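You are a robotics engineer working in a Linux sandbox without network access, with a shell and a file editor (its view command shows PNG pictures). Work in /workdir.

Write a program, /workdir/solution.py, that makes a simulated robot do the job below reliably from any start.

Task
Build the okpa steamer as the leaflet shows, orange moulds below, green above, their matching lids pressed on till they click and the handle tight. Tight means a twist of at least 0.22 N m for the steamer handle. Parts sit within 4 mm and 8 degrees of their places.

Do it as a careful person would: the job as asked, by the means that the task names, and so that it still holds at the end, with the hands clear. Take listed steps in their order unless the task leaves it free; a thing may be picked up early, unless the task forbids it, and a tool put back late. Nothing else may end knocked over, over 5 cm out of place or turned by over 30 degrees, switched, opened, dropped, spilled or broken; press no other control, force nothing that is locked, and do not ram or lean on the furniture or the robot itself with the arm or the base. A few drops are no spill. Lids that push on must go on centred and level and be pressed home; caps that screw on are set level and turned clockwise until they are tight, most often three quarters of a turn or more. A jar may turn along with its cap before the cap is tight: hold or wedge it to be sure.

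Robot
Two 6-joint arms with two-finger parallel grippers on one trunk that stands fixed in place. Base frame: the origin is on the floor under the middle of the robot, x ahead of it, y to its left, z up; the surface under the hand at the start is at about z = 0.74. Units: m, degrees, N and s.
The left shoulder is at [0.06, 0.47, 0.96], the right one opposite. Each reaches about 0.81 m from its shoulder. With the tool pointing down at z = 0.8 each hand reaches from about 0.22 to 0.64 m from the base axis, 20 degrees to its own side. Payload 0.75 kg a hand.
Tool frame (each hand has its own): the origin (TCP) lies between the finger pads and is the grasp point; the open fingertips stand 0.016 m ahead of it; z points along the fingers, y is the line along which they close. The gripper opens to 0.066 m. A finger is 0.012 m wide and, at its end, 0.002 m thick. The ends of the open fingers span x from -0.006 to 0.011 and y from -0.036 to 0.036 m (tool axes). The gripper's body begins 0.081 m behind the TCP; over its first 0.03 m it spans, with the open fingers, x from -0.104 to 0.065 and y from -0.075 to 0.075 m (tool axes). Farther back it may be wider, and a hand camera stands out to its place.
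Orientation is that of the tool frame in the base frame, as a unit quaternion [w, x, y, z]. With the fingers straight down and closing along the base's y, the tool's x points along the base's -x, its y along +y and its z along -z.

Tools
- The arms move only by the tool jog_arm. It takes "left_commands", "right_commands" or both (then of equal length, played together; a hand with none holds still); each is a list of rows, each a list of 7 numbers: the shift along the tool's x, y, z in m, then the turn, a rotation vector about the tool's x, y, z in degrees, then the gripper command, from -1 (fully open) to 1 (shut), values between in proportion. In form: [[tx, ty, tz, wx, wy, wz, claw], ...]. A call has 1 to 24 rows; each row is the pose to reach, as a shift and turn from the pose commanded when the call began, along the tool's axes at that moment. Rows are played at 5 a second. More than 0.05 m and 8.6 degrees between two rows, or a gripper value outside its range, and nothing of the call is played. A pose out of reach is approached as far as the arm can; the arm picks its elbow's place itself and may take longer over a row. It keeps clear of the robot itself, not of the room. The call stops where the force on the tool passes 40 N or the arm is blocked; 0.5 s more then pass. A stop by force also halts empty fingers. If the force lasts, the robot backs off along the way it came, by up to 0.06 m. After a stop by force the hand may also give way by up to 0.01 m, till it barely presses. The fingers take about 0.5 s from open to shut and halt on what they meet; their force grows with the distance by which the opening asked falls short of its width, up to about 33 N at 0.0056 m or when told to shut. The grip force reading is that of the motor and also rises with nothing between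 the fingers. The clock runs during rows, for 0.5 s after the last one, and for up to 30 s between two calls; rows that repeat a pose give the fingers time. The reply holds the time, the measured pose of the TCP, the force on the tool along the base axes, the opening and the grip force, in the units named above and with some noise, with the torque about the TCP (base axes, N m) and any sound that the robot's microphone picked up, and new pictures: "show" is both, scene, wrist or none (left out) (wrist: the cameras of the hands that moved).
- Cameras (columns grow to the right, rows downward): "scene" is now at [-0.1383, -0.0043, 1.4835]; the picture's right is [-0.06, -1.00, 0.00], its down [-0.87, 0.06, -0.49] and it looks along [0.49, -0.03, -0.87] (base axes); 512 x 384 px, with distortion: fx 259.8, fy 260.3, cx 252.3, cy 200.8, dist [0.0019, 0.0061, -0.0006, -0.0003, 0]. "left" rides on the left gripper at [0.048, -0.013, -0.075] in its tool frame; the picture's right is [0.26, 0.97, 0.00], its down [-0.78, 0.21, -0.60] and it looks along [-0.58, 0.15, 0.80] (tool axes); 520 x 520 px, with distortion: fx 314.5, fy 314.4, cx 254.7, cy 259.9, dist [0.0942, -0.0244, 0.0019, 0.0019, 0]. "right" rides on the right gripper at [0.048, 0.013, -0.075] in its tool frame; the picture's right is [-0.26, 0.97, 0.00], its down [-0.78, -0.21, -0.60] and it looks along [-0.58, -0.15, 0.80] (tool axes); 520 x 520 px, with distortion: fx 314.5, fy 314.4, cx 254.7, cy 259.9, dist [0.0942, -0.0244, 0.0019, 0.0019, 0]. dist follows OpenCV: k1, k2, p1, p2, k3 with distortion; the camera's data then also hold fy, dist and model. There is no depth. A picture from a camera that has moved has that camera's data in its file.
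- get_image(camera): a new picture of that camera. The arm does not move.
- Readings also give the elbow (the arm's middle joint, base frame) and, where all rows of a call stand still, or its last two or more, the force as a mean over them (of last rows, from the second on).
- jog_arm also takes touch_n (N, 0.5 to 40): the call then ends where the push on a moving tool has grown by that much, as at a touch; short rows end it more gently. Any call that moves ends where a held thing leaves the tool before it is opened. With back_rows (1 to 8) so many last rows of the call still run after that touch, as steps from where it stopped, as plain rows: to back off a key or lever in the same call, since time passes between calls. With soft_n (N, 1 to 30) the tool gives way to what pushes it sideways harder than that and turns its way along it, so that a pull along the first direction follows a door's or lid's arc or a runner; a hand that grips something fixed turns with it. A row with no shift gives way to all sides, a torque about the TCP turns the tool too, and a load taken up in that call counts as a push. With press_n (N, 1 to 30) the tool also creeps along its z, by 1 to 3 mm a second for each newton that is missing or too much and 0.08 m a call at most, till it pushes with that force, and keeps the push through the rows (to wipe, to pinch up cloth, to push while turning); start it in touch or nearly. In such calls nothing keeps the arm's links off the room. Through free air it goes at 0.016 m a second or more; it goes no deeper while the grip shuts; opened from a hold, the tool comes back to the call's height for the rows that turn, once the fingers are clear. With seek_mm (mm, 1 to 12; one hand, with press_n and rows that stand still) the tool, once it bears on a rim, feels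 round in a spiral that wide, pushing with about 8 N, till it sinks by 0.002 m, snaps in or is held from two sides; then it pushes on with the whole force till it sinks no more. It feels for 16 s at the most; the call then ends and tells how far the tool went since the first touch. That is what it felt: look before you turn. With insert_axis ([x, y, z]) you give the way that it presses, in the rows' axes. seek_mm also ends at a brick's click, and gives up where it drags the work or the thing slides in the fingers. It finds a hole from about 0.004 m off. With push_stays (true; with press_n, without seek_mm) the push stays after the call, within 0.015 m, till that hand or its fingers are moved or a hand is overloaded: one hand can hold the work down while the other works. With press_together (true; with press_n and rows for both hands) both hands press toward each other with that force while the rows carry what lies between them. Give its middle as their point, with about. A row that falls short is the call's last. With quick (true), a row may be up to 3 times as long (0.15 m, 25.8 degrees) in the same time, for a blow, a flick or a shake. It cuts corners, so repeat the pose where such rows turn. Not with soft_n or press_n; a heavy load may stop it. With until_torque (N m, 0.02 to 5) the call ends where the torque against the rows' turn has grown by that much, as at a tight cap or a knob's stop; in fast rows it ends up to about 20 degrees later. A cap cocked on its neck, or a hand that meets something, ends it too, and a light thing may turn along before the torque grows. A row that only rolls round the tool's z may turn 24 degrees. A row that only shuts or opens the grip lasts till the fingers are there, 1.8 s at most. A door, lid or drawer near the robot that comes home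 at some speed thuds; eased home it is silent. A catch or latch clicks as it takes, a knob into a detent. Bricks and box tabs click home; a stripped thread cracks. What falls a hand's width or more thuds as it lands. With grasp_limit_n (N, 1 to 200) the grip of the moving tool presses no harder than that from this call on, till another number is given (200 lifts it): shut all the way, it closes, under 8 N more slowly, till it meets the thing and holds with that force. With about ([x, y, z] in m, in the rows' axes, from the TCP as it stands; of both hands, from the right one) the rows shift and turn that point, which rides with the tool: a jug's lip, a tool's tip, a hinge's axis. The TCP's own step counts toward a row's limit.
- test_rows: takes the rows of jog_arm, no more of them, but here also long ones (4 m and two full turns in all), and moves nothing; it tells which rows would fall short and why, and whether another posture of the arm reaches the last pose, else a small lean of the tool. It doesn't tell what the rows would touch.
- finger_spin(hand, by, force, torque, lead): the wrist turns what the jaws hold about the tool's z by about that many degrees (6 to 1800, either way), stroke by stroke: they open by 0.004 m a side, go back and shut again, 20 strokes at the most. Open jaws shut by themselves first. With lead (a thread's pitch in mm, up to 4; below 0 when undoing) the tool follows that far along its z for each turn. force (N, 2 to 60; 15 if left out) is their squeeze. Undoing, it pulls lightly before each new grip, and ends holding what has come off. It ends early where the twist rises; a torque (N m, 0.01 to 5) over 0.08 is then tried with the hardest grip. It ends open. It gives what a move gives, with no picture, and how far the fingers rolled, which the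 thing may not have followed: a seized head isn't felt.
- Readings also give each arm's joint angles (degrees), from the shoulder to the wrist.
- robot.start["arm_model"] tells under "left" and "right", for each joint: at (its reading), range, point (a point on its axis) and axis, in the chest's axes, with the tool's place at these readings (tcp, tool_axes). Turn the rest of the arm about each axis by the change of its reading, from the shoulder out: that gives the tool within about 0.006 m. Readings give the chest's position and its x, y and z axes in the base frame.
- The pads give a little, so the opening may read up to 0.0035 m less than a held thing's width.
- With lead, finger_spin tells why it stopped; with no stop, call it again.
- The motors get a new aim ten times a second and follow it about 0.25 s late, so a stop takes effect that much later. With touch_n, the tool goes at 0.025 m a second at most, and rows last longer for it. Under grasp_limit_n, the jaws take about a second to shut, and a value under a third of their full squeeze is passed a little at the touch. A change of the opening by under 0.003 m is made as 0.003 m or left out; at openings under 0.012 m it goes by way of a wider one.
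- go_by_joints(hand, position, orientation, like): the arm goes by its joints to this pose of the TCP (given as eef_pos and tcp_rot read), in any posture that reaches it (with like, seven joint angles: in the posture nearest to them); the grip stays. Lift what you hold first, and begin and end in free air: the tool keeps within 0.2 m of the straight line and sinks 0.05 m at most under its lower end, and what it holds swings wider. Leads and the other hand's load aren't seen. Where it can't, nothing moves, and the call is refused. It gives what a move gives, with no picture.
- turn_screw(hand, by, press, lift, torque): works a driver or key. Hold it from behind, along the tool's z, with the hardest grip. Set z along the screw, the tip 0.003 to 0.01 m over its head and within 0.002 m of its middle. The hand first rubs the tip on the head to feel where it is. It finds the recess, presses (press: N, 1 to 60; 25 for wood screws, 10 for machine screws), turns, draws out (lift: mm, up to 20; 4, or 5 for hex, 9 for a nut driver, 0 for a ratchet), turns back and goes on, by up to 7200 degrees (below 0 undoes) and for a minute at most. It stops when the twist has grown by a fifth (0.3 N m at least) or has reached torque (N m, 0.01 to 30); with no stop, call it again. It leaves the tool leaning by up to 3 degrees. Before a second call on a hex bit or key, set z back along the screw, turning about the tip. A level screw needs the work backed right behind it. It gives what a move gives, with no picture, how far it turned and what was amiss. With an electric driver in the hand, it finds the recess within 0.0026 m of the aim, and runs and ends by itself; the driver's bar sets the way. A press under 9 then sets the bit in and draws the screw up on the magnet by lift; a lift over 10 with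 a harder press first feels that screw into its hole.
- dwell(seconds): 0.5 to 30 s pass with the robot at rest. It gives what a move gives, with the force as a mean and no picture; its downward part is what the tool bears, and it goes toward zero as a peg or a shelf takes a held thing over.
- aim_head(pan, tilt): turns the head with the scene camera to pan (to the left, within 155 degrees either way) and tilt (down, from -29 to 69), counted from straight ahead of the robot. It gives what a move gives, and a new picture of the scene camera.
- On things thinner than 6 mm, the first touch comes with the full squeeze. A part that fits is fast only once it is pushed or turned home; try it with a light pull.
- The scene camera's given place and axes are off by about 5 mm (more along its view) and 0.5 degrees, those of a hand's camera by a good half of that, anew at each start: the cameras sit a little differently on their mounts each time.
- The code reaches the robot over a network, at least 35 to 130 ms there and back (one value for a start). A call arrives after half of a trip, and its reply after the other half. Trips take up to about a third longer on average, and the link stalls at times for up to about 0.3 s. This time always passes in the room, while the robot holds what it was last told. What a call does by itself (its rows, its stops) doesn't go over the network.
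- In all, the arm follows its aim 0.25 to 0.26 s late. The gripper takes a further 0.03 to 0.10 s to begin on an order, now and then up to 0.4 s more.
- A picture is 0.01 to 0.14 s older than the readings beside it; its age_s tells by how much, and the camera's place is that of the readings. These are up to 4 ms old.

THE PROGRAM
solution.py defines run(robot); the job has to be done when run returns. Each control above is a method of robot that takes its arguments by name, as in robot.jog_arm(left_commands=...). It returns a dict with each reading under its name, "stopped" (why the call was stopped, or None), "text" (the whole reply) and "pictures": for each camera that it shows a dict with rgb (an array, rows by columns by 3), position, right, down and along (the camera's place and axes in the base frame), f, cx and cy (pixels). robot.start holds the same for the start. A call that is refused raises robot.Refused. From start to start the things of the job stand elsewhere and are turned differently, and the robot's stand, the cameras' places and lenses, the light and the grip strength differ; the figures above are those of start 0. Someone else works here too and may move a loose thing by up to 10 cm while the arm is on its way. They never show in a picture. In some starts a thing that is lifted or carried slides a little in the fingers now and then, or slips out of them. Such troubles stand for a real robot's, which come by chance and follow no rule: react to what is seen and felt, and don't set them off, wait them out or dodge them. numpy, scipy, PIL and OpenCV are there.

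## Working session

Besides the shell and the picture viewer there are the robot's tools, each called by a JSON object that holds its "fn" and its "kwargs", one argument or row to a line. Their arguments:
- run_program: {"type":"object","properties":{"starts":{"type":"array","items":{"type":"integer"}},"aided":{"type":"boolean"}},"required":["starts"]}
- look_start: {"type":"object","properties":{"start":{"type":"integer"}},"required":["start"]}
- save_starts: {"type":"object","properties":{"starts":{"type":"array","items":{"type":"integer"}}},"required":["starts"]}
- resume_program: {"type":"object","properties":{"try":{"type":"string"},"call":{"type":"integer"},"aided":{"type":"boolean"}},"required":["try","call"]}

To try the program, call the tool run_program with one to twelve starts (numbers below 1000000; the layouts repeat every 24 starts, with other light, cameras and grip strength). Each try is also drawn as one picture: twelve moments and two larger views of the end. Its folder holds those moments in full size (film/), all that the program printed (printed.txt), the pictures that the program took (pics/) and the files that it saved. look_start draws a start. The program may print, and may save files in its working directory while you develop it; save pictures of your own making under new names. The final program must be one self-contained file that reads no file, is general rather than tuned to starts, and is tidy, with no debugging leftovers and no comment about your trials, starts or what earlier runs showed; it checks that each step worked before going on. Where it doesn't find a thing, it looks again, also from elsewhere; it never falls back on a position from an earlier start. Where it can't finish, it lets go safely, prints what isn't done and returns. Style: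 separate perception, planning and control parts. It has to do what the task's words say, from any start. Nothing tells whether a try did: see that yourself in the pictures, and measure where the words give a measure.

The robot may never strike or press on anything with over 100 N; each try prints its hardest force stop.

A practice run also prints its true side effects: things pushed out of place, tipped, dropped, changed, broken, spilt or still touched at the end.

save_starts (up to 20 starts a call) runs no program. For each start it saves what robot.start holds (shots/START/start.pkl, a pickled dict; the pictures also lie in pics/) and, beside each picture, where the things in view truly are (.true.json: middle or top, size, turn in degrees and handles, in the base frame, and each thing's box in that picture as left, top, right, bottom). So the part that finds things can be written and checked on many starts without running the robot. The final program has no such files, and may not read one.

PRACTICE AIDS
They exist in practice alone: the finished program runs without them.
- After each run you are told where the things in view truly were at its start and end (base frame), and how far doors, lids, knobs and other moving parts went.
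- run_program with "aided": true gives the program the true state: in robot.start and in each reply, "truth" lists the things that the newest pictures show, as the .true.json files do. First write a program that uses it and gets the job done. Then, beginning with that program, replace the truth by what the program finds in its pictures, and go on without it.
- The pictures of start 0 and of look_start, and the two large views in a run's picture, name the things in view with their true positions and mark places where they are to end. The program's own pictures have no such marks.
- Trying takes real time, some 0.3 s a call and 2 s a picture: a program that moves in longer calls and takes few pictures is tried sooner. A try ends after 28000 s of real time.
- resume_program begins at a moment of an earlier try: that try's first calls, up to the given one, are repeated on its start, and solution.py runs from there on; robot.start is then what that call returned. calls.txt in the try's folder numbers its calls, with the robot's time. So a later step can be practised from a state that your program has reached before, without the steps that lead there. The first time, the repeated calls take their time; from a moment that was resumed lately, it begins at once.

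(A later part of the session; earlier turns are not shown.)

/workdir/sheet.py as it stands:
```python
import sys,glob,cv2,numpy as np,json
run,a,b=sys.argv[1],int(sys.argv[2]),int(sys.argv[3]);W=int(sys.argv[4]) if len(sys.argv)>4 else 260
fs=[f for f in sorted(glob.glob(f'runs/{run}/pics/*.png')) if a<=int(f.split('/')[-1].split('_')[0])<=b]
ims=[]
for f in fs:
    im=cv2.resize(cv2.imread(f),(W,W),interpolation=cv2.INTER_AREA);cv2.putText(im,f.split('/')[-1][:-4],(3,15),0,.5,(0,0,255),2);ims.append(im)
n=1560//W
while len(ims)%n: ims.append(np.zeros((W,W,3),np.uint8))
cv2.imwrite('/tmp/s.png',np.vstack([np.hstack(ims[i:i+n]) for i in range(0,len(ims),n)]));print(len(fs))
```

{"fn": "run_program", "kwargs": {
  "starts": [324,338,343,345,349,350,352,353,354,355,356,357]
}}

```text
start 324: the program ran to its end; ended at 1951 s after 954 calls; force stops 0; side effects: none; picture: runs/036_start324/film.png
truly, at the start (base frame, m): steamer foot middle [0.456, 0.057, 0.815], turned -86.0 degrees; steamer tier middle [0.53, 0.401, 0.761], turned -177.0 degrees; orange mould middle [0.332, 0.506, 0.77], turned -46.0 degrees; orange mould middle [0.336, 0.363, 0.773], turned 1.0 degrees; orange mould middle [0.307, 0.279, 0.773], turned -90.0 degrees; steamer tier middle [0.531, -0.359, 0.761], turned 23.0 degrees; green mould middle [0.336, -0.365, 0.773], turned 58.0 degrees; green mould middle [0.258, -0.225, 0.77], turned -12.0 degrees; green mould middle [0.3, -0.11, 0.773], turned -80.0 degrees; spacer tube middle [0.606, 0.121, 0.765], turned 121.0 degrees; orange lid middle [0.565, 0.247, 0.761], turned -90.0 degrees; orange lid middle [0.384, 0.207, 0.759], turned 100.0 degrees; orange lid middle [0.307, 0.104, 0.752], turned 49.0 degrees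; green lid middle [0.64, -0.026, 0.752], turned -22.0 degrees; green lid middle [0.532, -0.097, 0.761], turned 128.0 degrees; green lid middle [0.312, -0.021, 0.752], turned -173.0 degrees
truly, at the end (base frame, m): steamer foot middle [0.436, 0.074, 0.815], turned -96.0 degrees; steamer tier middle [0.436, 0.074, 0.786], turned 156.0 degrees; orange mould middle [0.412, 0.019, 0.779], turned 113.0 degrees; orange mould middle [0.401, 0.122, 0.779], turned -79.0 degrees; steamer tier middle [0.436, 0.074, 0.861], turned 155.0 degrees; green mould middle [0.412, 0.019, 0.854], turned -152.0 degrees; green mould middle [0.401, 0.122, 0.854], turned 148.0 degrees; green mould middle [0.495, 0.08, 0.854], turned -42.0 degrees; orange lid middle [0.401, 0.122, 0.809], turned -127.0 degrees; orange lid middle [0.412, 0.019, 0.809], turned 30.0 degrees; green lid middle [0.495, 0.08, 0.884], turned -46.0 degrees; green lid middle [0.412, 0.019, 0.884], turned 130.0 degrees; green lid middle [0.401, 0.122, 0.884], turned 165.0 degrees; steamer handle middle [0.436, 0.074, 0.908], turned -40.0 degrees; lower tier board middle [0.435, 0.355, 0.744], turned -90.0 degrees; upper tier board middle [0.437, -0.236, 0.744], turned -88.0 degrees
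The steamer is built and its handle is tight.

start 338: the program ran to its end; ended at 2075 s after 1013 calls; force stops 0; side effects: none; picture: runs/036_start338/film.png
truly, at the start (base frame, m): steamer foot middle [0.515, 0.01, 0.815], turned -90.0 degrees; steamer tier middle [0.557, 0.316, 0.761], turned -87.0 degrees; orange mould middle [0.457, 0.547, 0.764], turned -69.0 degrees; orange mould middle [0.348, 0.04, 0.764], turned -3.0 degrees; orange mould middle [0.338, 0.255, 0.773], turned -46.0 degrees; steamer tier middle [0.607, -0.371, 0.761], turned -25.0 degrees; green mould middle [0.357, -0.385, 0.773], turned -90.0 degrees; green mould middle [0.422, -0.48, 0.764], turned 43.0 degrees; green mould middle [0.344, -0.169, 0.773], turned -99.0 degrees; spacer tube middle [0.357, 0.09, 0.751], turned -171.0 degrees; orange lid middle [0.629, 0.171, 0.761], turned -87.0 degrees; orange lid middle [0.543, 0.168, 0.761], turned -87.0 degrees; orange lid middle [0.366, -0.033, 0.752], turned 72.0 degrees; green lid middle [0.671, -0.074, 0.752], turned -87.0 degrees; green lid middle [0.562, -0.137, 0.759], turned 119.0 degrees; green lid middle [0.453, -0.132, 0.758], turned 174.0 degrees
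truly, at the end (base frame, m): steamer foot middle [0.506, 0.019, 0.815], turned -108.0 degrees; steamer tier middle [0.506, 0.018, 0.861], turned -166.0 degrees; orange mould middle [0.448, 0.036, 0.779], turned -119.0 degrees; orange mould middle [0.55, 0.06, 0.779], turned 65.0 degrees; steamer tier middle [0.506, 0.019, 0.786], turned -47.0 degrees; green mould middle [0.52, -0.041, 0.854], turned 146.0 degrees; green mould middle [0.449, 0.034, 0.854], turned 116.0 degrees; green mould middle [0.55, 0.059, 0.854], turned -82.0 degrees; orange lid middle [0.55, 0.06, 0.809], turned -143.0 degrees; orange lid middle [0.448, 0.036, 0.809], turned -114.0 degrees; green lid middle [0.55, 0.059, 0.884], turned -175.0 degrees; green lid middle [0.52, -0.041, 0.884], turned 90.0 degrees; green lid middle [0.449, 0.034, 0.884], turned 141.0 degrees; steamer handle middle [0.506, 0.019, 0.908], turned 154.0 degrees; upper tier board middle [0.485, -0.285, 0.744], turned -90.0 degrees; lower tier board middle [0.494, 0.274, 0.744], turned -87.0 degrees
The steamer is built and its handle is tight.

start 343: the program ran to its end; ended at 1970 s after 1020 calls; force stops 0; side effects: none; picture: runs/036_start343/film.png
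truly, at the start (base frame, m): steamer foot middle [0.507, 0.006, 0.815], turned -90.0 degrees; steamer tier middle [0.549, 0.345, 0.761], turned -90.0 degrees; orange mould middle [0.326, 0.119, 0.764], turned -160.0 degrees; orange mould middle [0.394, 0.247, 0.773], turned -175.0 degrees; orange mould middle [0.453, 0.15, 0.769], turned -160.0 degrees; steamer tier middle [0.599, -0.36, 0.761], turned 110.0 degrees; green mould middle [0.311, -0.444, 0.768], turned 161.0 degrees; green mould middle [0.419, -0.509, 0.764], turned 145.0 degrees; green mould middle [0.344, -0.042, 0.764], turned 78.0 degrees; spacer tube middle [0.466, 0.502, 0.765], turned -87.0 degrees; orange lid middle [0.64, 0.175, 0.761], turned -105.0 degrees; orange lid middle [0.669, -0.073, 0.752], turned -61.0 degrees; orange lid middle [0.349, 0.037, 0.752], turned 95.0 degrees; green lid middle [0.666, -0.174, 0.757], turned -131.0 degrees; green lid middle [0.528, -0.14, 0.76], turned 160.0 degrees; green lid middle [0.348, -0.294, 0.761], turned -39.0 degrees
truly, at the end (base frame, m): steamer foot middle [0.487, 0.024, 0.815], turned -99.0 degrees; steamer tier middle [0.488, 0.024, 0.861], turned -164.0 degrees; orange mould middle [0.43, 0.039, 0.779], turned 149.0 degrees; orange mould middle [0.529, 0.066, 0.779], turned -168.0 degrees; steamer tier middle [0.488, 0.024, 0.786], turned 76.0 degrees; green mould middle [0.505, -0.034, 0.854], turned 47.0 degrees; green mould middle [0.43, 0.038, 0.854], turned -150.0 degrees; green mould middle [0.529, 0.067, 0.854], turned 74.0 degrees; orange lid middle [0.529, 0.066, 0.809], turned -136.0 degrees; orange lid middle [0.43, 0.039, 0.809], turned -92.0 degrees; green lid middle [0.529, 0.067, 0.884], turned -136.0 degrees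; green lid middle [0.505, -0.034, 0.884], turned 130.0 degrees; green lid middle [0.43, 0.038, 0.884], turned 39.0 degrees; steamer handle middle [0.487, 0.024, 0.908], turned 172.0 degrees; lower tier board middle [0.485, 0.305, 0.744], turned -90.0 degrees; upper tier board middle [0.485, -0.285, 0.744], turned -90.0 degrees
The steamer is built and its handle is tight.

start 345: the program ran to its end; ended at 2617 s after 1166 calls; force stops 0; side effects: none; picture: runs/036_start345/film.png
truly, at the start (base frame, m): steamer foot middle [0.515, 0.01, 0.815], turned -90.0 degrees; steamer tier middle [0.56, 0.424, 0.761], turned -152.0 degrees; orange mould middle [0.367, 0.46, 0.77], turned 11.0 degrees; orange mould middle [0.338, 0.331, 0.773], turned 158.0 degrees; orange mould middle [0.361, 0.186, 0.773], turned 70.0 degrees; steamer tier middle [0.6, -0.342, 0.761], turned -101.0 degrees; green mould middle [0.378, -0.413, 0.773], turned -176.0 degrees; green mould middle [0.348, 0.029, 0.764], turned -31.0 degrees; green mould middle [0.402, -0.277, 0.773], turned 58.0 degrees; spacer tube middle [0.295, 0.206, 0.765], turned 136.0 degrees; orange lid middle [0.681, 0.102, 0.752], turned 95.0 degrees; orange lid middle [0.529, 0.2, 0.761], turned -90.0 degrees; orange lid middle [0.45, 0.159, 0.759], turned 24.0 degrees; green lid middle [0.656, -0.161, 0.759], turned -39.0 degrees; green lid middle [0.547, -0.165, 0.761], turned -133.0 degrees; green lid middle [0.443, -0.177, 0.761], turned -90.0 degrees
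truly, at the end (base frame, m): steamer foot middle [0.503, 0.023, 0.815], turned -104.0 degrees; steamer tier middle [0.503, 0.023, 0.861], turned 78.0 degrees; orange mould middle [0.543, 0.068, 0.779], turned -118.0 degrees; orange mould middle [0.444, 0.035, 0.779], turned 41.0 degrees; steamer tier middle [0.503, 0.023, 0.786], turned -41.0 degrees; green mould middle [0.522, -0.034, 0.854], turned 58.0 degrees; green mould middle [0.543, 0.067, 0.854], turned -62.0 degrees; green mould middle [0.445, 0.035, 0.854], turned 123.0 degrees; orange lid middle [0.543, 0.068, 0.809], turned 17.0 degrees; orange lid middle [0.444, 0.035, 0.809], turned -178.0 degrees; green lid middle [0.543, 0.067, 0.884], turned -12.0 degrees; green lid middle [0.522, -0.034, 0.884], turned -154.0 degrees; green lid middle [0.445, 0.035, 0.884], turned -59.0 degrees; steamer handle middle [0.503, 0.023, 0.908], turned -150.0 degrees; lower tier board middle [0.486, 0.308, 0.744], turned -90.0 degrees; upper tier board middle [0.485, -0.285, 0.744], turned -90.0 degrees
The steamer is built and its handle is tight.

start 349: the program ran to its end; ended at 1883 s after 944 calls; force stops 0; side effects: none; picture: runs/036_start349/film.png
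truly, at the start (base frame, m): steamer foot middle [0.495, 0.016, 0.815], turned -77.0 degrees; steamer tier middle [0.549, 0.345, 0.761], turned -90.0 degrees; orange mould middle [0.457, 0.533, 0.764], turned 152.0 degrees; orange mould middle [0.388, 0.322, 0.773], turned 71.0 degrees; orange mould middle [0.414, 0.202, 0.773], turned 93.0 degrees; steamer tier middle [0.603, -0.373, 0.761], turned 101.0 degrees; green mould middle [0.364, -0.495, 0.764], turned 60.0 degrees; green mould middle [0.335, -0.295, 0.773], turned -90.0 degrees; green mould middle [0.416, -0.382, 0.773], turned -176.0 degrees; spacer tube middle [0.343, 0.109, 0.765], turned 61.0 degrees; orange lid middle [0.615, 0.197, 0.761], turned -90.0 degrees; orange lid middle [0.529, 0.197, 0.761], turned -90.0 degrees; orange lid middle [0.315, -0.076, 0.752], turned -51.0 degrees; green lid middle [0.703, -0.127, 0.752], turned 50.0 degrees; green lid middle [0.516, -0.137, 0.76], turned 24.0 degrees; green lid middle [0.374, -0.182, 0.761], turned 119.0 degrees
truly, at the end (base frame, m): steamer foot middle [0.492, 0.026, 0.815], turned -82.0 degrees; steamer tier middle [0.492, 0.026, 0.786], turned -95.0 degrees; orange mould middle [0.458, -0.023, 0.779], turned -124.0 degrees; orange mould middle [0.467, 0.08, 0.779], turned 79.0 degrees; steamer tier middle [0.492, 0.026, 0.861], turned 145.0 degrees; green mould middle [0.467, 0.08, 0.854], turned -104.0 degrees; green mould middle [0.551, 0.022, 0.854], turned 55.0 degrees; green mould middle [0.458, -0.024, 0.854], turned -168.0 degrees; orange lid middle [0.467, 0.08, 0.809], turned -113.0 degrees; orange lid middle [0.458, -0.023, 0.809], turned -58.0 degrees; green lid middle [0.551, 0.022, 0.884], turned 62.0 degrees; green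 lid middle [0.467, 0.08, 0.884], turned 15.0 degrees; green lid middle [0.458, -0.024, 0.884], turned 121.0 degrees; steamer handle middle [0.492, 0.026, 0.908], turned 146.0 degrees; upper tier board middle [0.463, -0.282, 0.744], turned -90.0 degrees; lower tier board middle [0.485, 0.305, 0.744], turned -90.0 degrees
The steamer is built and its handle is tight.

start 350: the program ran to its end; ended at 1864 s after 925 calls; force stops 0; side effects: none; picture: runs/036_start350/film.png
truly, at the start (base frame, m): steamer foot middle [0.516, 0.028, 0.815], turned -90.0 degrees; steamer tier middle [0.541, 0.401, 0.761], turned 58.0 degrees; orange mould middle [0.328, 0.457, 0.77], turned 149.0 degrees; orange mould middle [0.357, 0.317, 0.773], turned -90.0 degrees; orange mould middle [0.518, 0.169, 0.773], turned 178.0 degrees; steamer tier middle [0.618, -0.378, 0.761], turned 64.0 degrees; green mould middle [0.357, -0.351, 0.773], turned -145.0 degrees; green mould middle [0.33, -0.029, 0.764], turned 146.0 degrees; green mould middle [0.442, -0.354, 0.773], turned 3.0 degrees; spacer tube middle [0.294, 0.302, 0.765], turned -50.0 degrees; orange lid middle [0.649, 0.186, 0.761], turned -66.0 degrees; orange lid middle [0.365, 0.089, 0.752], turned -100.0 degrees; orange lid middle [0.341, 0.188, 0.761], turned 97.0 degrees; green lid middle [0.659, -0.09, 0.752], turned 16.0 degrees; green lid middle [0.352, -0.26, 0.761], turned -89.0 degrees; green lid middle [0.465, -0.139, 0.759], turned -74.0 degrees
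truly, at the end (base frame, m): steamer foot middle [0.497, 0.049, 0.815], turned -105.0 degrees; steamer tier middle [0.497, 0.049, 0.786], turned 34.0 degrees; orange mould middle [0.471, -0.006, 0.779], turned 11.0 degrees; orange mould middle [0.463, 0.098, 0.779], turned 117.0 degrees; steamer tier middle [0.497, 0.049, 0.861], turned 154.0 degrees; green mould middle [0.556, 0.052, 0.854], turned 91.0 degrees; green mould middle [0.463, 0.099, 0.854], turned 164.0 degrees; green mould middle [0.471, -0.005, 0.854], turned 40.0 degrees; orange lid middle [0.471, -0.006, 0.809], turned -134.0 degrees; orange lid middle [0.463, 0.098, 0.809], turned 93.0 degrees; green lid middle [0.556, 0.052, 0.884], turned -14.0 degrees; green lid middle [0.471, -0.005, 0.884], turned -17.0 degrees; green lid middle [0.463, 0.099, 0.884], turned -88.0 degrees; steamer handle middle [0.497, 0.049, 0.908], turned 120.0 degrees; lower tier board middle [0.485, 0.305, 0.744], turned -90.0 degrees; upper tier board middle [0.485, -0.285, 0.744], turned -90.0 degrees
The steamer is built and its handle is tight.

start 352: the program ran to its end; ended at 1966 s after 979 calls; force stops 0; side effects: none; picture: runs/036_start352/film.png
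truly, at the start (base frame, m): steamer foot middle [0.502, -0.03, 0.815], turned -138.0 degrees; steamer tier middle [0.482, 0.39, 0.761], turned 119.0 degrees; orange mould middle [0.288, 0.463, 0.764], turned -57.0 degrees; orange mould middle [0.305, 0.339, 0.773], turned -14.0 degrees; orange mould middle [0.283, -0.12, 0.764], turned -58.0 degrees; steamer tier middle [0.579, -0.425, 0.761], turned 160.0 degrees; green mould middle [0.393, -0.41, 0.773], turned 50.0 degrees; green mould middle [0.364, -0.53, 0.764], turned 23.0 degrees; green mould middle [0.291, -0.228, 0.773], turned -179.0 degrees; spacer tube middle [0.38, 0.143, 0.774], turned -123.0 degrees; orange lid middle [0.593, 0.153, 0.761], turned 66.0 degrees; orange lid middle [0.329, -0.022, 0.752], turned 3.0 degrees; orange lid middle [0.3, 0.125, 0.761], turned 122.0 degrees; green lid middle [0.565, -0.208, 0.761], turned 0.0 degrees; green lid middle [0.41, -0.218, 0.761], turned 107.0 degrees; green lid middle [0.692, -0.179, 0.752], turned 87.0 degrees
truly, at the end (base frame, m): steamer foot middle [0.495, -0.036, 0.815], turned -150.0 degrees; steamer tier middle [0.495, -0.036, 0.861], turned -44.0 degrees; orange mould middle [0.537, 0.008, 0.779], turned 26.0 degrees; orange mould middle [0.437, -0.021, 0.779], turned -66.0 degrees; steamer tier middle [0.495, -0.035, 0.786], turned -164.0 degrees; green mould middle [0.438, -0.022, 0.854], turned 47.0 degrees; green mould middle [0.537, 0.007, 0.854], turned 164.0 degrees; green mould middle [0.512, -0.094, 0.854], turned 168.0 degrees; orange lid middle [0.537, 0.008, 0.809], turned 30.0 degrees; orange lid middle [0.437, -0.021, 0.809], turned -22.0 degrees; green lid middle [0.512, -0.094, 0.884], turned 8.0 degrees; green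 lid middle [0.438, -0.022, 0.884], turned 110.0 degrees; green lid middle [0.537, 0.007, 0.884], turned 111.0 degrees; steamer handle middle [0.495, -0.036, 0.908], turned 160.0 degrees; upper tier board middle [0.435, -0.335, 0.744], turned -90.0 degrees; lower tier board middle [0.432, 0.259, 0.744], turned -89.0 degrees
The steamer is built and its handle is tight.

start 353: the program ran to its end; ended at 2223 s after 1077 calls; force stops 0; side effects: none; picture: runs/036_start353/film.png
truly, at the start (base frame, m): steamer foot middle [0.525, -0.148, 0.815], turned -84.0 degrees; steamer tier middle [0.565, 0.203, 0.761], turned -13.0 degrees; orange mould middle [0.307, 0.158, 0.77], turned -159.0 degrees; orange mould middle [0.369, -0.148, 0.764], turned 53.0 degrees; orange mould middle [0.391, 0.309, 0.764], turned -148.0 degrees; steamer tier middle [0.633, -0.556, 0.761], turned -176.0 degrees; green mould middle [0.423, -0.369, 0.773], turned 149.0 degrees; green mould middle [0.523, -0.325, 0.769], turned -129.0 degrees; green mould middle [0.422, -0.488, 0.773], turned 144.0 degrees; spacer tube middle [0.3, 0.265, 0.765], turned -134.0 degrees; orange lid middle [0.579, 0.017, 0.761], turned -179.0 degrees; orange lid middle [0.403, 0.137, 0.761], turned -112.0 degrees; orange lid middle [0.325, 0.001, 0.761], turned 145.0 degrees; green lid middle [0.695, -0.277, 0.752], turned -14.0 degrees; green lid middle [0.333, -0.282, 0.752], turned 71.0 degrees; green lid middle [0.764, -0.397, 0.752], turned -136.0 degrees
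truly, at the end (base frame, m): steamer foot middle [0.516, -0.156, 0.815], turned -96.0 degrees; steamer tier middle [0.516, -0.155, 0.861], turned -123.0 degrees; orange mould middle [0.462, -0.183, 0.779], turned 12.0 degrees; orange mould middle [0.52, -0.097, 0.779], turned 25.0 degrees; steamer tier middle [0.516, -0.156, 0.786], turned -124.0 degrees; green mould middle [0.519, -0.095, 0.854], turned 146.0 degrees; green mould middle [0.566, -0.188, 0.854], turned -159.0 degrees; green mould middle [0.463, -0.183, 0.854], turned 168.0 degrees; orange lid middle [0.52, -0.097, 0.809], turned 178.0 degrees; orange lid middle [0.462, -0.183, 0.809], turned 141.0 degrees; green lid middle [0.519, -0.095, 0.884], turned -28.0 degrees; green lid middle [0.463, -0.183, 0.884], turned 61.0 degrees; green lid middle [0.566, -0.188, 0.884], turned -132.0 degrees; steamer handle middle [0.516, -0.156, 0.908], turned 97.0 degrees; upper tier board middle [0.485, -0.485, 0.744], turned -90.0 degrees
The steamer is built and its handle is tight.

start 354: the program ran to its end; ended at 2153 s after 1035 calls; force stops 0; side effects: none; picture: runs/036_start354/film.png
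truly, at the start (base frame, m): steamer foot middle [0.562, 0.086, 0.815], turned 12.0 degrees; steamer tier middle [0.555, 0.428, 0.761], turned -89.0 degrees; orange mould middle [0.44, 0.661, 0.764], turned -107.0 degrees; orange mould middle [0.306, 0.405, 0.768], turned -83.0 degrees; orange mould middle [0.353, 0.253, 0.773], turned -156.0 degrees; steamer tier middle [0.583, -0.318, 0.761], turned -106.0 degrees; green mould middle [0.398, -0.245, 0.773], turned 127.0 degrees; green mould middle [0.302, -0.206, 0.769], turned 8.0 degrees; green mould middle [0.335, -0.348, 0.768], turned -91.0 degrees; spacer tube middle [0.526, 0.283, 0.774], turned 99.0 degrees; orange lid middle [0.646, 0.251, 0.761], turned 96.0 degrees; orange lid middle [0.461, 0.274, 0.761], turned -90.0 degrees; orange lid middle [0.338, 0.155, 0.752], turned -160.0 degrees; green lid middle [0.612, -0.123, 0.761], turned 51.0 degrees; green lid middle [0.529, -0.077, 0.761], turned -90.0 degrees; green lid middle [0.383, -0.1, 0.761], turned -144.0 degrees
truly, at the end (base frame, m): steamer foot middle [0.553, 0.1, 0.815], turned -1.0 degrees; steamer tier middle [0.553, 0.1, 0.786], turned 158.0 degrees; orange mould middle [0.515, 0.147, 0.779], turned 169.0 degrees; orange mould middle [0.531, 0.045, 0.779], turned 96.0 degrees; steamer tier middle [0.554, 0.1, 0.861], turned 37.0 degrees; green mould middle [0.517, 0.148, 0.854], turned -134.0 degrees; green mould middle [0.614, 0.107, 0.854], turned 10.0 degrees; green mould middle [0.53, 0.044, 0.854], turned 123.0 degrees; orange lid middle [0.515, 0.147, 0.809], turned -124.0 degrees; orange lid middle [0.531, 0.045, 0.809], turned 148.0 degrees; green lid middle [0.53, 0.044, 0.884], turned 104.0 degrees; green lid middle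 [0.517, 0.148, 0.884], turned -168.0 degrees; green lid middle [0.614, 0.107, 0.884], turned -136.0 degrees; steamer handle middle [0.553, 0.1, 0.908], turned 85.0 degrees; lower tier board middle [0.492, 0.386, 0.744], turned -89.0 degrees; upper tier board middle [0.485, -0.185, 0.744], turned -90.0 degrees
The steamer is built and its handle is tight.

start 355: the program ran to its end; ended at 2274 s after 1110 calls; force stops 0; side effects: none; picture: runs/036_start355/film.png
truly, at the start (base frame, m): steamer foot middle [0.531, 0.002, 0.815], turned -92.0 degrees; steamer tier middle [0.551, 0.34, 0.761], turned -93.0 degrees; orange mould middle [0.321, 0.476, 0.764], turned -86.0 degrees; orange mould middle [0.364, 0.368, 0.773], turned 150.0 degrees; orange mould middle [0.345, 0.261, 0.773], turned -169.0 degrees; steamer tier middle [0.549, -0.325, 0.761], turned -90.0 degrees; green mould middle [0.336, -0.438, 0.77], turned -58.0 degrees; green mould middle [0.365, -0.253, 0.773], turned 90.0 degrees; green mould middle [0.383, 0.041, 0.764], turned -142.0 degrees; spacer tube middle [0.429, 0.343, 0.774], turned 9.0 degrees; orange lid middle [0.652, 0.141, 0.757], turned -3.0 degrees; orange lid middle [0.458, 0.178, 0.761], turned 135.0 degrees; orange lid middle [0.32, 0.157, 0.757], turned 153.0 degrees; green lid middle [0.631, -0.134, 0.758], turned -180.0 degrees; green lid middle [0.444, -0.179, 0.761], turned -6.0 degrees; green lid middle [0.371, -0.067, 0.752], turned -157.0 degrees
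truly, at the end (base frame, m): steamer foot middle [0.52, -0.028, 0.815], turned -107.0 degrees; steamer tier middle [0.521, -0.029, 0.861], turned -40.0 degrees; orange mould middle [0.559, 0.017, 0.779], turned 29.0 degrees; orange mould middle [0.461, -0.019, 0.779], turned 157.0 degrees; steamer tier middle [0.52, -0.029, 0.786], turned -160.0 degrees; green mould middle [0.541, -0.084, 0.854], turned 59.0 degrees; green mould middle [0.462, -0.018, 0.854], turned 104.0 degrees; green mould middle [0.559, 0.018, 0.854], turned -145.0 degrees; orange lid middle [0.559, 0.017, 0.809], turned -15.0 degrees; orange lid middle [0.461, -0.019, 0.809], turned 116.0 degrees; green lid middle [0.541, -0.084, 0.884], turned 144.0 degrees; green lid middle [0.462, -0.018, 0.884], turned 31.0 degrees; green lid middle [0.559, 0.018, 0.884], turned -177.0 degrees; steamer handle middle [0.52, -0.028, 0.908], turned 176.0 degrees; lower tier board middle [0.486, 0.303, 0.744], turned -93.0 degrees; upper tier board middle [0.485, -0.285, 0.744], turned -90.0 degrees
The steamer is built and its handle is tight.

start 356: the program ran to its end; ended at 1893 s after 924 calls; force stops 0; side effects: none; picture: runs/036_start356/film.png
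truly, at the start (base frame, m): steamer foot middle [0.465, 0.01, 0.815], turned -90.0 degrees; steamer tier middle [0.511, 0.368, 0.761], turned -158.0 degrees; orange mould middle [0.429, 0.147, 0.77], turned -9.0 degrees; orange mould middle [0.455, 0.544, 0.764], turned -110.0 degrees; orange mould middle [0.311, 0.295, 0.773], turned 128.0 degrees; steamer tier middle [0.423, -0.356, 0.761], turned 89.0 degrees; green mould middle [0.39, -0.524, 0.764], turned 74.0 degrees; green mould middle [0.29, -0.118, 0.768], turned -135.0 degrees; green mould middle [0.579, -0.299, 0.773], turned 69.0 degrees; spacer tube middle [0.628, 0.08, 0.765], turned 42.0 degrees; orange lid middle [0.554, 0.189, 0.761], turned -91.0 degrees; orange lid middle [0.304, 0.067, 0.752], turned 136.0 degrees; orange lid middle [0.277, -0.021, 0.752], turned 168.0 degrees; green lid middle [0.717, -0.152, 0.752], turned -94.0 degrees; green lid middle [0.555, -0.176, 0.761], turned -152.0 degrees; green lid middle [0.446, -0.153, 0.761], turned -137.0 degrees
truly, at the end (base frame, m): steamer foot middle [0.452, 0.025, 0.815], turned -105.0 degrees; steamer tier middle [0.451, 0.025, 0.786], turned 134.0 degrees; orange mould middle [0.407, -0.017, 0.779], turned 33.0 degrees; orange mould middle [0.436, 0.084, 0.779], turned 148.0 degrees; steamer tier middle [0.452, 0.025, 0.861], turned 15.0 degrees; green mould middle [0.509, 0.009, 0.854], turned -110.0 degrees; green mould middle [0.437, 0.083, 0.854], turned -134.0 degrees; green mould middle [0.409, -0.017, 0.854], turned 90.0 degrees; orange lid middle [0.407, -0.017, 0.809], turned 120.0 degrees; orange lid middle [0.436, 0.084, 0.809], turned 167.0 degrees; green lid middle [0.437, 0.083, 0.884], turned -96.0 degrees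; green lid middle [0.509, 0.009, 0.884], turned -127.0 degrees; green lid middle [0.409, -0.017, 0.884], turned -140.0 degrees; steamer handle middle [0.452, 0.025, 0.908], turned 167.0 degrees; lower tier board middle [0.425, 0.298, 0.744], turned -91.0 degrees; upper tier board middle [0.435, -0.282, 0.744], turned -91.0 degrees
The steamer is built and its handle is tight.

start 357: the program ran to its end; ended at 2059 s after 1011 calls; force stops 0; side effects: none; picture: runs/036_start357/film.png
truly, at the start (base frame, m): steamer foot middle [0.511, -0.022, 0.815], turned -81.0 degrees; steamer tier middle [0.558, 0.345, 0.761], turned -87.0 degrees; orange mould middle [0.334, 0.492, 0.764], turned -137.0 degrees; orange mould middle [0.434, 0.193, 0.773], turned -162.0 degrees; orange mould middle [0.361, 0.057, 0.764], turned -98.0 degrees; steamer tier middle [0.609, -0.378, 0.761], turned 0.0 degrees; green mould middle [0.354, -0.315, 0.773], turned 91.0 degrees; green mould middle [0.361, -0.526, 0.764], turned 140.0 degrees; green mould middle [0.308, -0.2, 0.77], turned -81.0 degrees; spacer tube middle [0.294, 0.302, 0.765], turned -110.0 degrees; orange lid middle [0.635, 0.156, 0.758], turned -102.0 degrees; orange lid middle [0.546, 0.196, 0.761], turned -87.0 degrees; orange lid middle [0.343, 0.221, 0.761], turned 143.0 degrees; green lid middle [0.556, -0.175, 0.761], turned -75.0 degrees; green lid middle [0.339, -0.088, 0.752], turned -42.0 degrees; green lid middle [0.443, -0.177, 0.761], turned -90.0 degrees
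truly, at the end (base frame, m): steamer foot middle [0.501, -0.03, 0.815], turned -87.0 degrees; steamer tier middle [0.501, -0.031, 0.861], turned -49.0 degrees; orange mould middle [0.545, 0.01, 0.779], turned -39.0 degrees; orange mould middle [0.444, -0.011, 0.779], turned 150.0 degrees; steamer tier middle [0.501, -0.03, 0.786], turned 72.0 degrees; green mould middle [0.512, -0.09, 0.854], turned 123.0 degrees; green mould middle [0.444, -0.012, 0.854], turned -36.0 degrees; green mould middle [0.546, 0.009, 0.854], turned -37.0 degrees; orange lid middle [0.545, 0.01, 0.809], turned -114.0 degrees; orange lid middle [0.444, -0.011, 0.809], turned -113.0 degrees; green lid middle [0.512, -0.09, 0.884], turned -52.0 degrees; green lid middle [0.546, 0.009, 0.884], turned -54.0 degrees; green lid middle [0.444, -0.012, 0.884], turned -91.0 degrees; steamer handle middle [0.501, -0.03, 0.908], turned -12.0 degrees; lower tier board middle [0.497, 0.302, 0.744], turned -87.0 degrees; upper tier board middle [0.485, -0.285, 0.744], turned -90.0 degrees
The steamer is built and its handle is tight.
```

```bash
cd /workdir; export OMP_NUM_THREADS=1 OPENBLAS_NUM_THREADS=1; cmp solution.py final_v3.py && cmp solution.py runs/036_start357/solution.py && echo "solution.py is the tested one"; python - <<'E'
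import cv2,glob,os,numpy as np
rows=[]
for d in sorted(glob.glob('runs/036_*')):
    fs=sorted((f for f in glob.glob(d+'/pics/*.png') if 'scene' not in f),key=lambda f:int(os.path.basename(f).split('_')[0]))[-4:]
    ims=[]
    for f in fs:
        im=cv2.resize(cv2.imread(f)[10:290,120:400],(245,245),interpolation=cv2.INTER_AREA);cv2.putText(im,d[-3:]+' '+os.path.basename(f)[:-4],(3,14),0,.5,(0,0,255),1);ims.append(im)
    rows.append(np.hstack(ims))
cv2.imwrite('/tmp/s.png',np.vstack([np.hstack(rows[i:i+2]) for i in range(0,12,2)]))
E
grep -n "open(\|pickle\|truth\|say(\|note(\|# dev\|start [0-9]" solution.py; sed -n 1,32p solution.py
```

```text
solution.py is the tested one
"""Build the okpa steamer with two arms.

The file has five sections: geometry and models, perception, planning, control, and the job itself.
Lengths are in metres and angles in radians, except in the tables of part sizes (millimetres).
A pose is a 4 x 4 matrix.  A part's own frame has its origin in the middle of its bottom and z up its axis.
"""
import copy
import itertools
from collections import Counter
from functools import lru_cache

import cv2
import numpy as np
from scipy.spatial.transform import Rotation

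# ======================================================================================================
# Geometry and models
# ======================================================================================================

MM = 1e-3
DEG = np.pi / 180
UP = np.array([0.0, 0.0, 1.0])
TABLE = 0.74
NEAREST_PART = 0.24  # parts lie farther ahead than this
SURE_TABLE = 0.29  # and from here on there is table under them
BOARD = 0.009
WALL = -0.70  # the y up to which the wall on the table's right leaves room
SIDES = ("left", "right")


def opposite(side):
    return SIDES[side == "left"]
```

View /tmp/s.png

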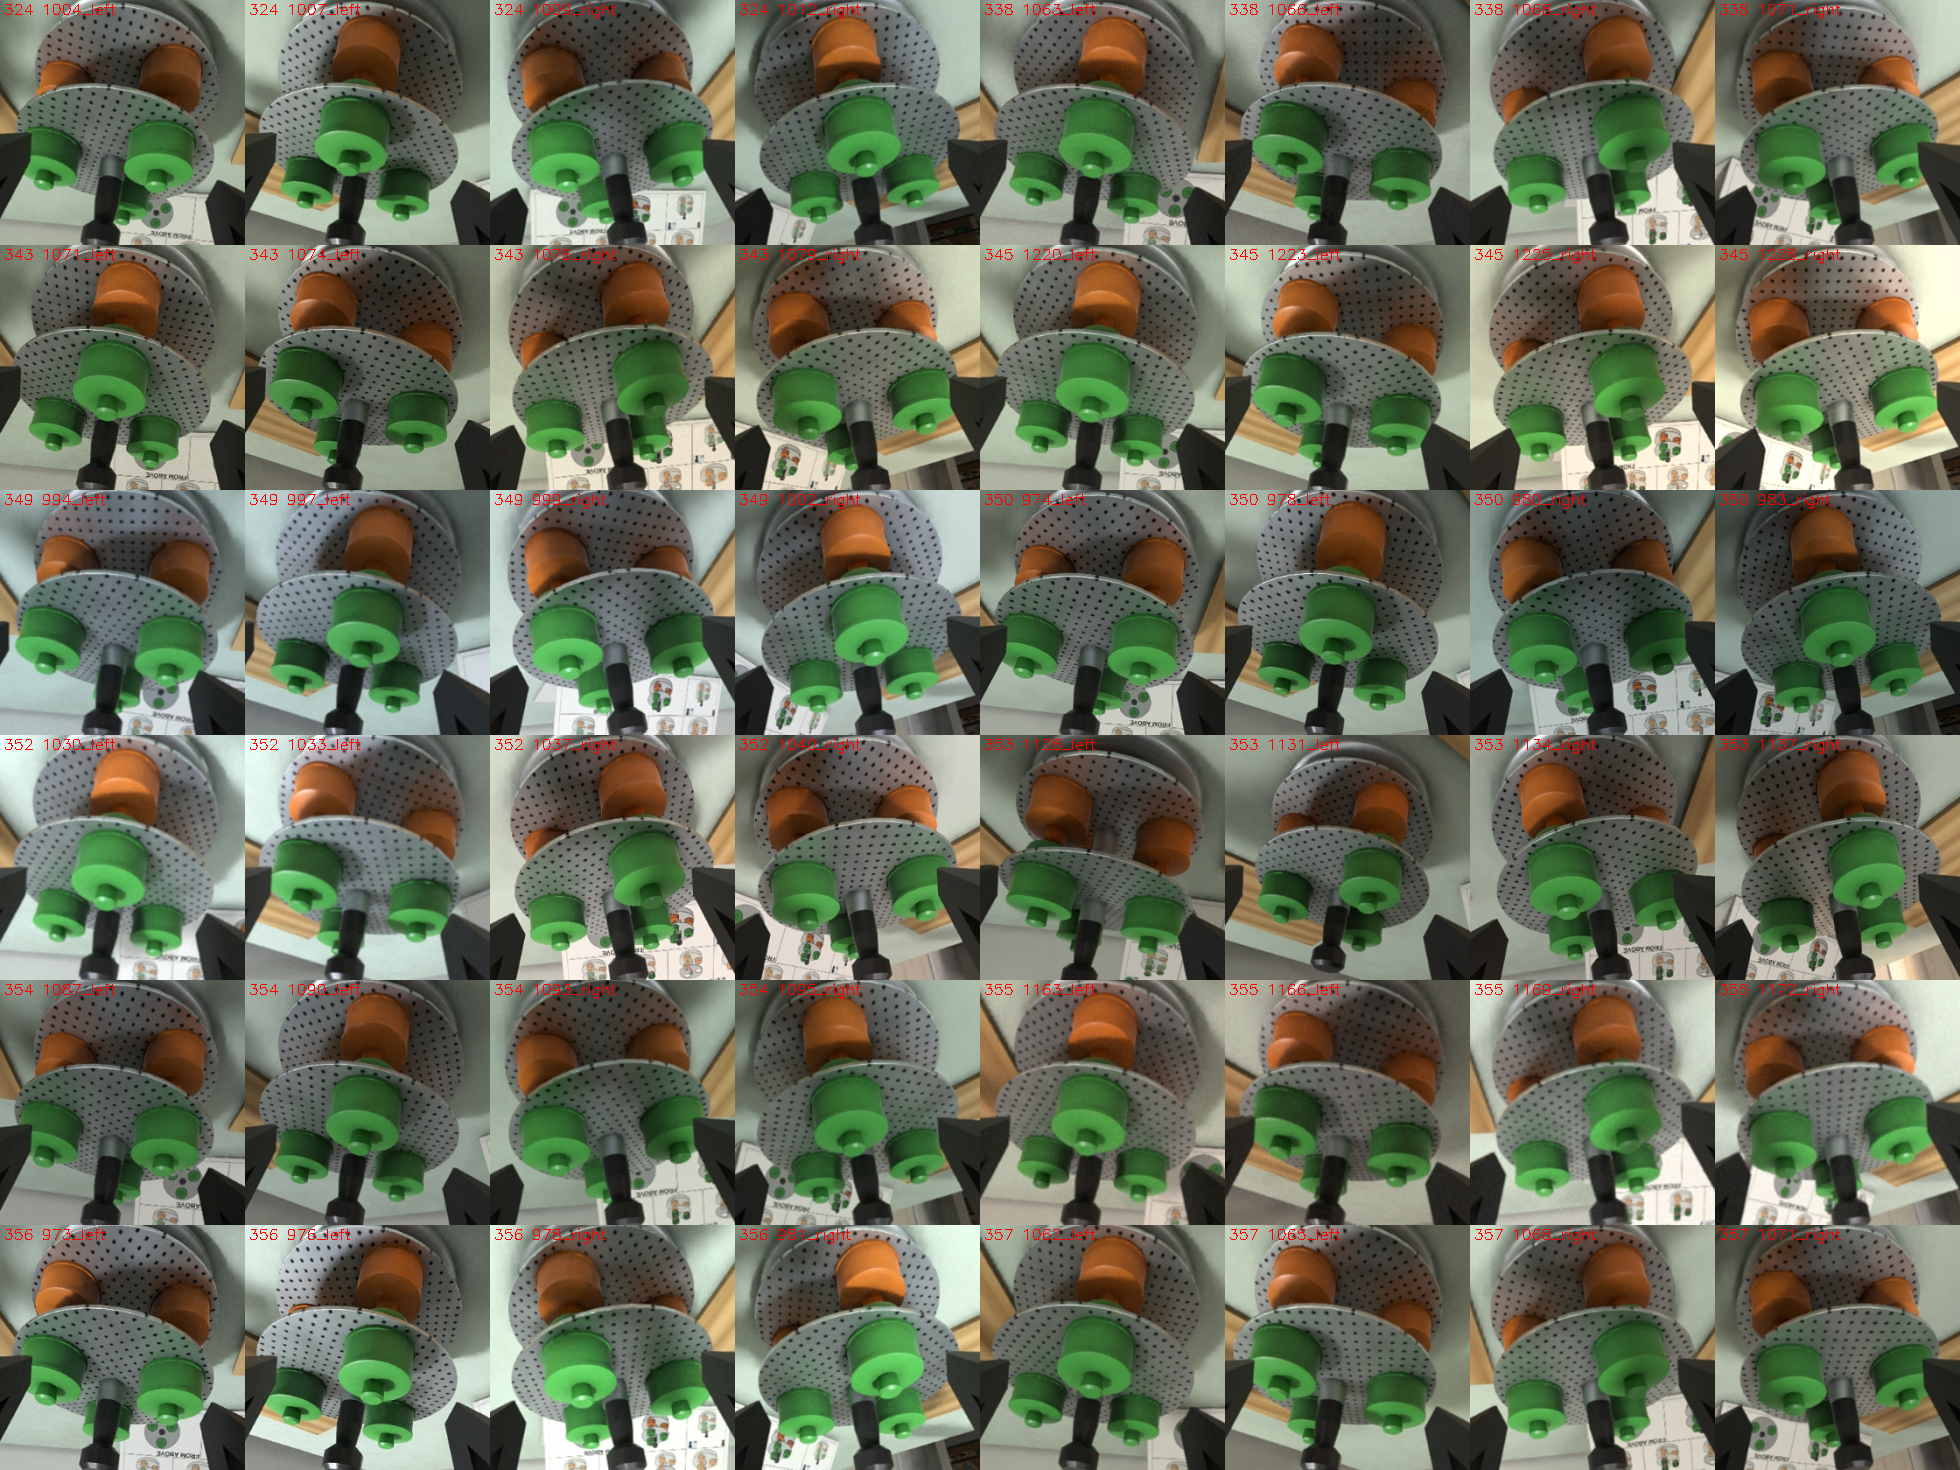

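View /workdir/runs/036_start345/film.png

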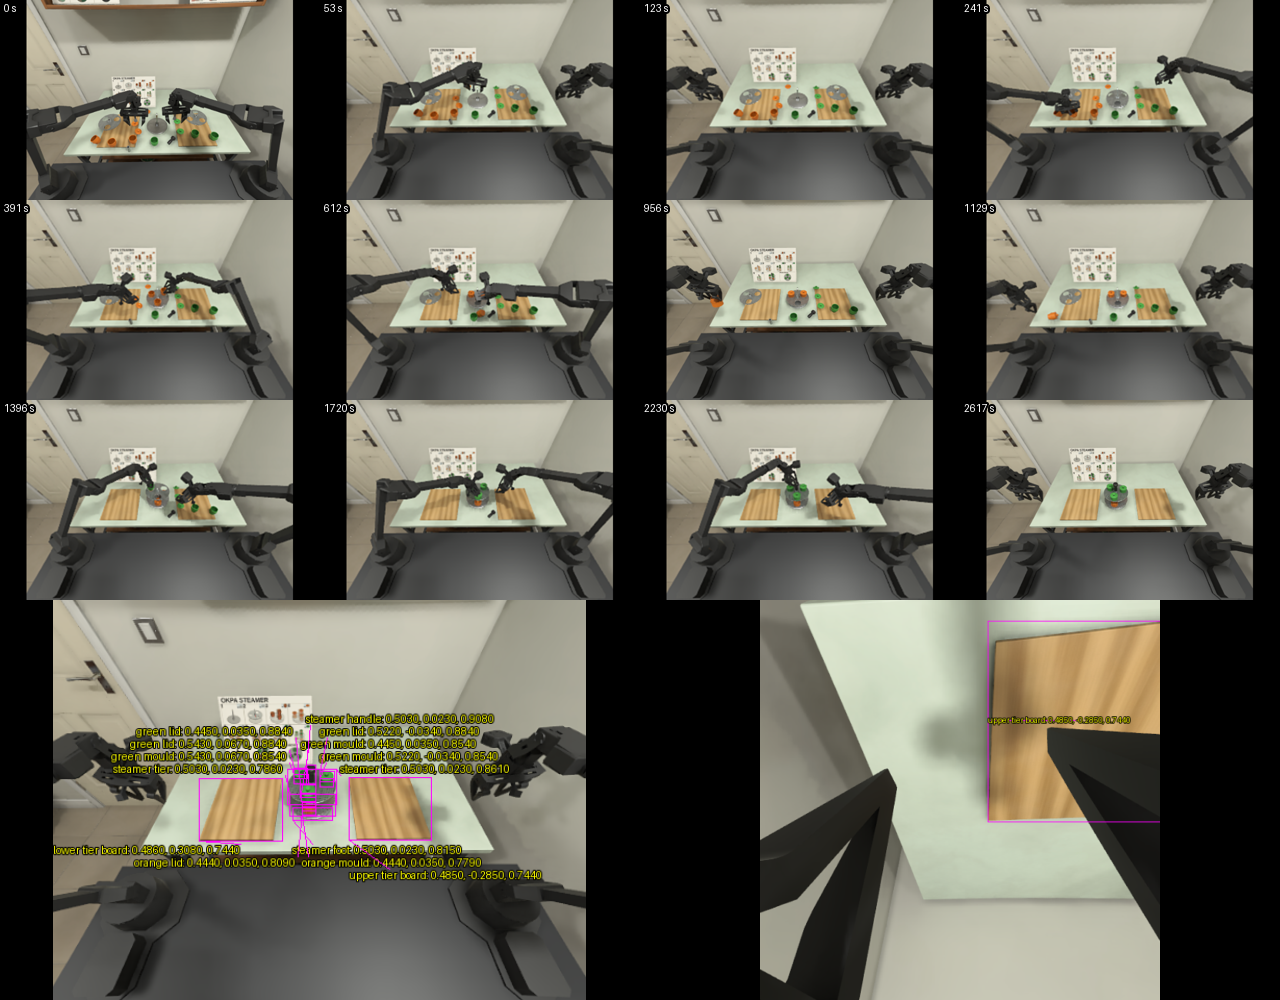

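```bash
cd /workdir; export OMP_NUM_THREADS=1 OPENBLAS_NUM_THREADS=1; for d in runs/036_*; do echo $d scene: $(ls $d/pics | grep scene.png | tr '\n' ' ') n=$(ls $d/pics/*.png | wc -l); done; awk '$2>600 && $2<620' runs/036_start345/calls.txt | head -2; python sheet.py 036_start345 215 385 230
```

```text
runs/036_start324 scene: 000_scene.png 003_scene.png 090_scene.png n=216
runs/036_start338 scene: 000_scene.png 003_scene.png 085_scene.png n=231
runs/036_start343 scene: 000_scene.png 003_scene.png n=238
runs/036_start345 scene: 000_scene.png 003_scene.png 304_scene.png 399_scene.png 432_scene.png n=295
runs/036_start349 scene: 000_scene.png 003_scene.png n=217
runs/036_start350 scene: 000_scene.png 003_scene.png n=223
runs/036_start352 scene: 000_scene.png 003_scene.png n=224
runs/036_start353 scene: 000_scene.png 003_scene.png 300_scene.png 374_scene.png n=243
runs/036_start354 scene: 000_scene.png 003_scene.png 342_scene.png n=246
runs/036_start355 scene: 000_scene.png 003_scene.png 173_scene.png n=257
runs/036_start356 scene: 000_scene.png 003_scene.png 086_scene.png n=218
runs/036_start357 scene: 000_scene.png 003_scene.png 272_scene.png n=237
244 604.5 s jog_arm
245 605.5 s jog_arm
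55
```

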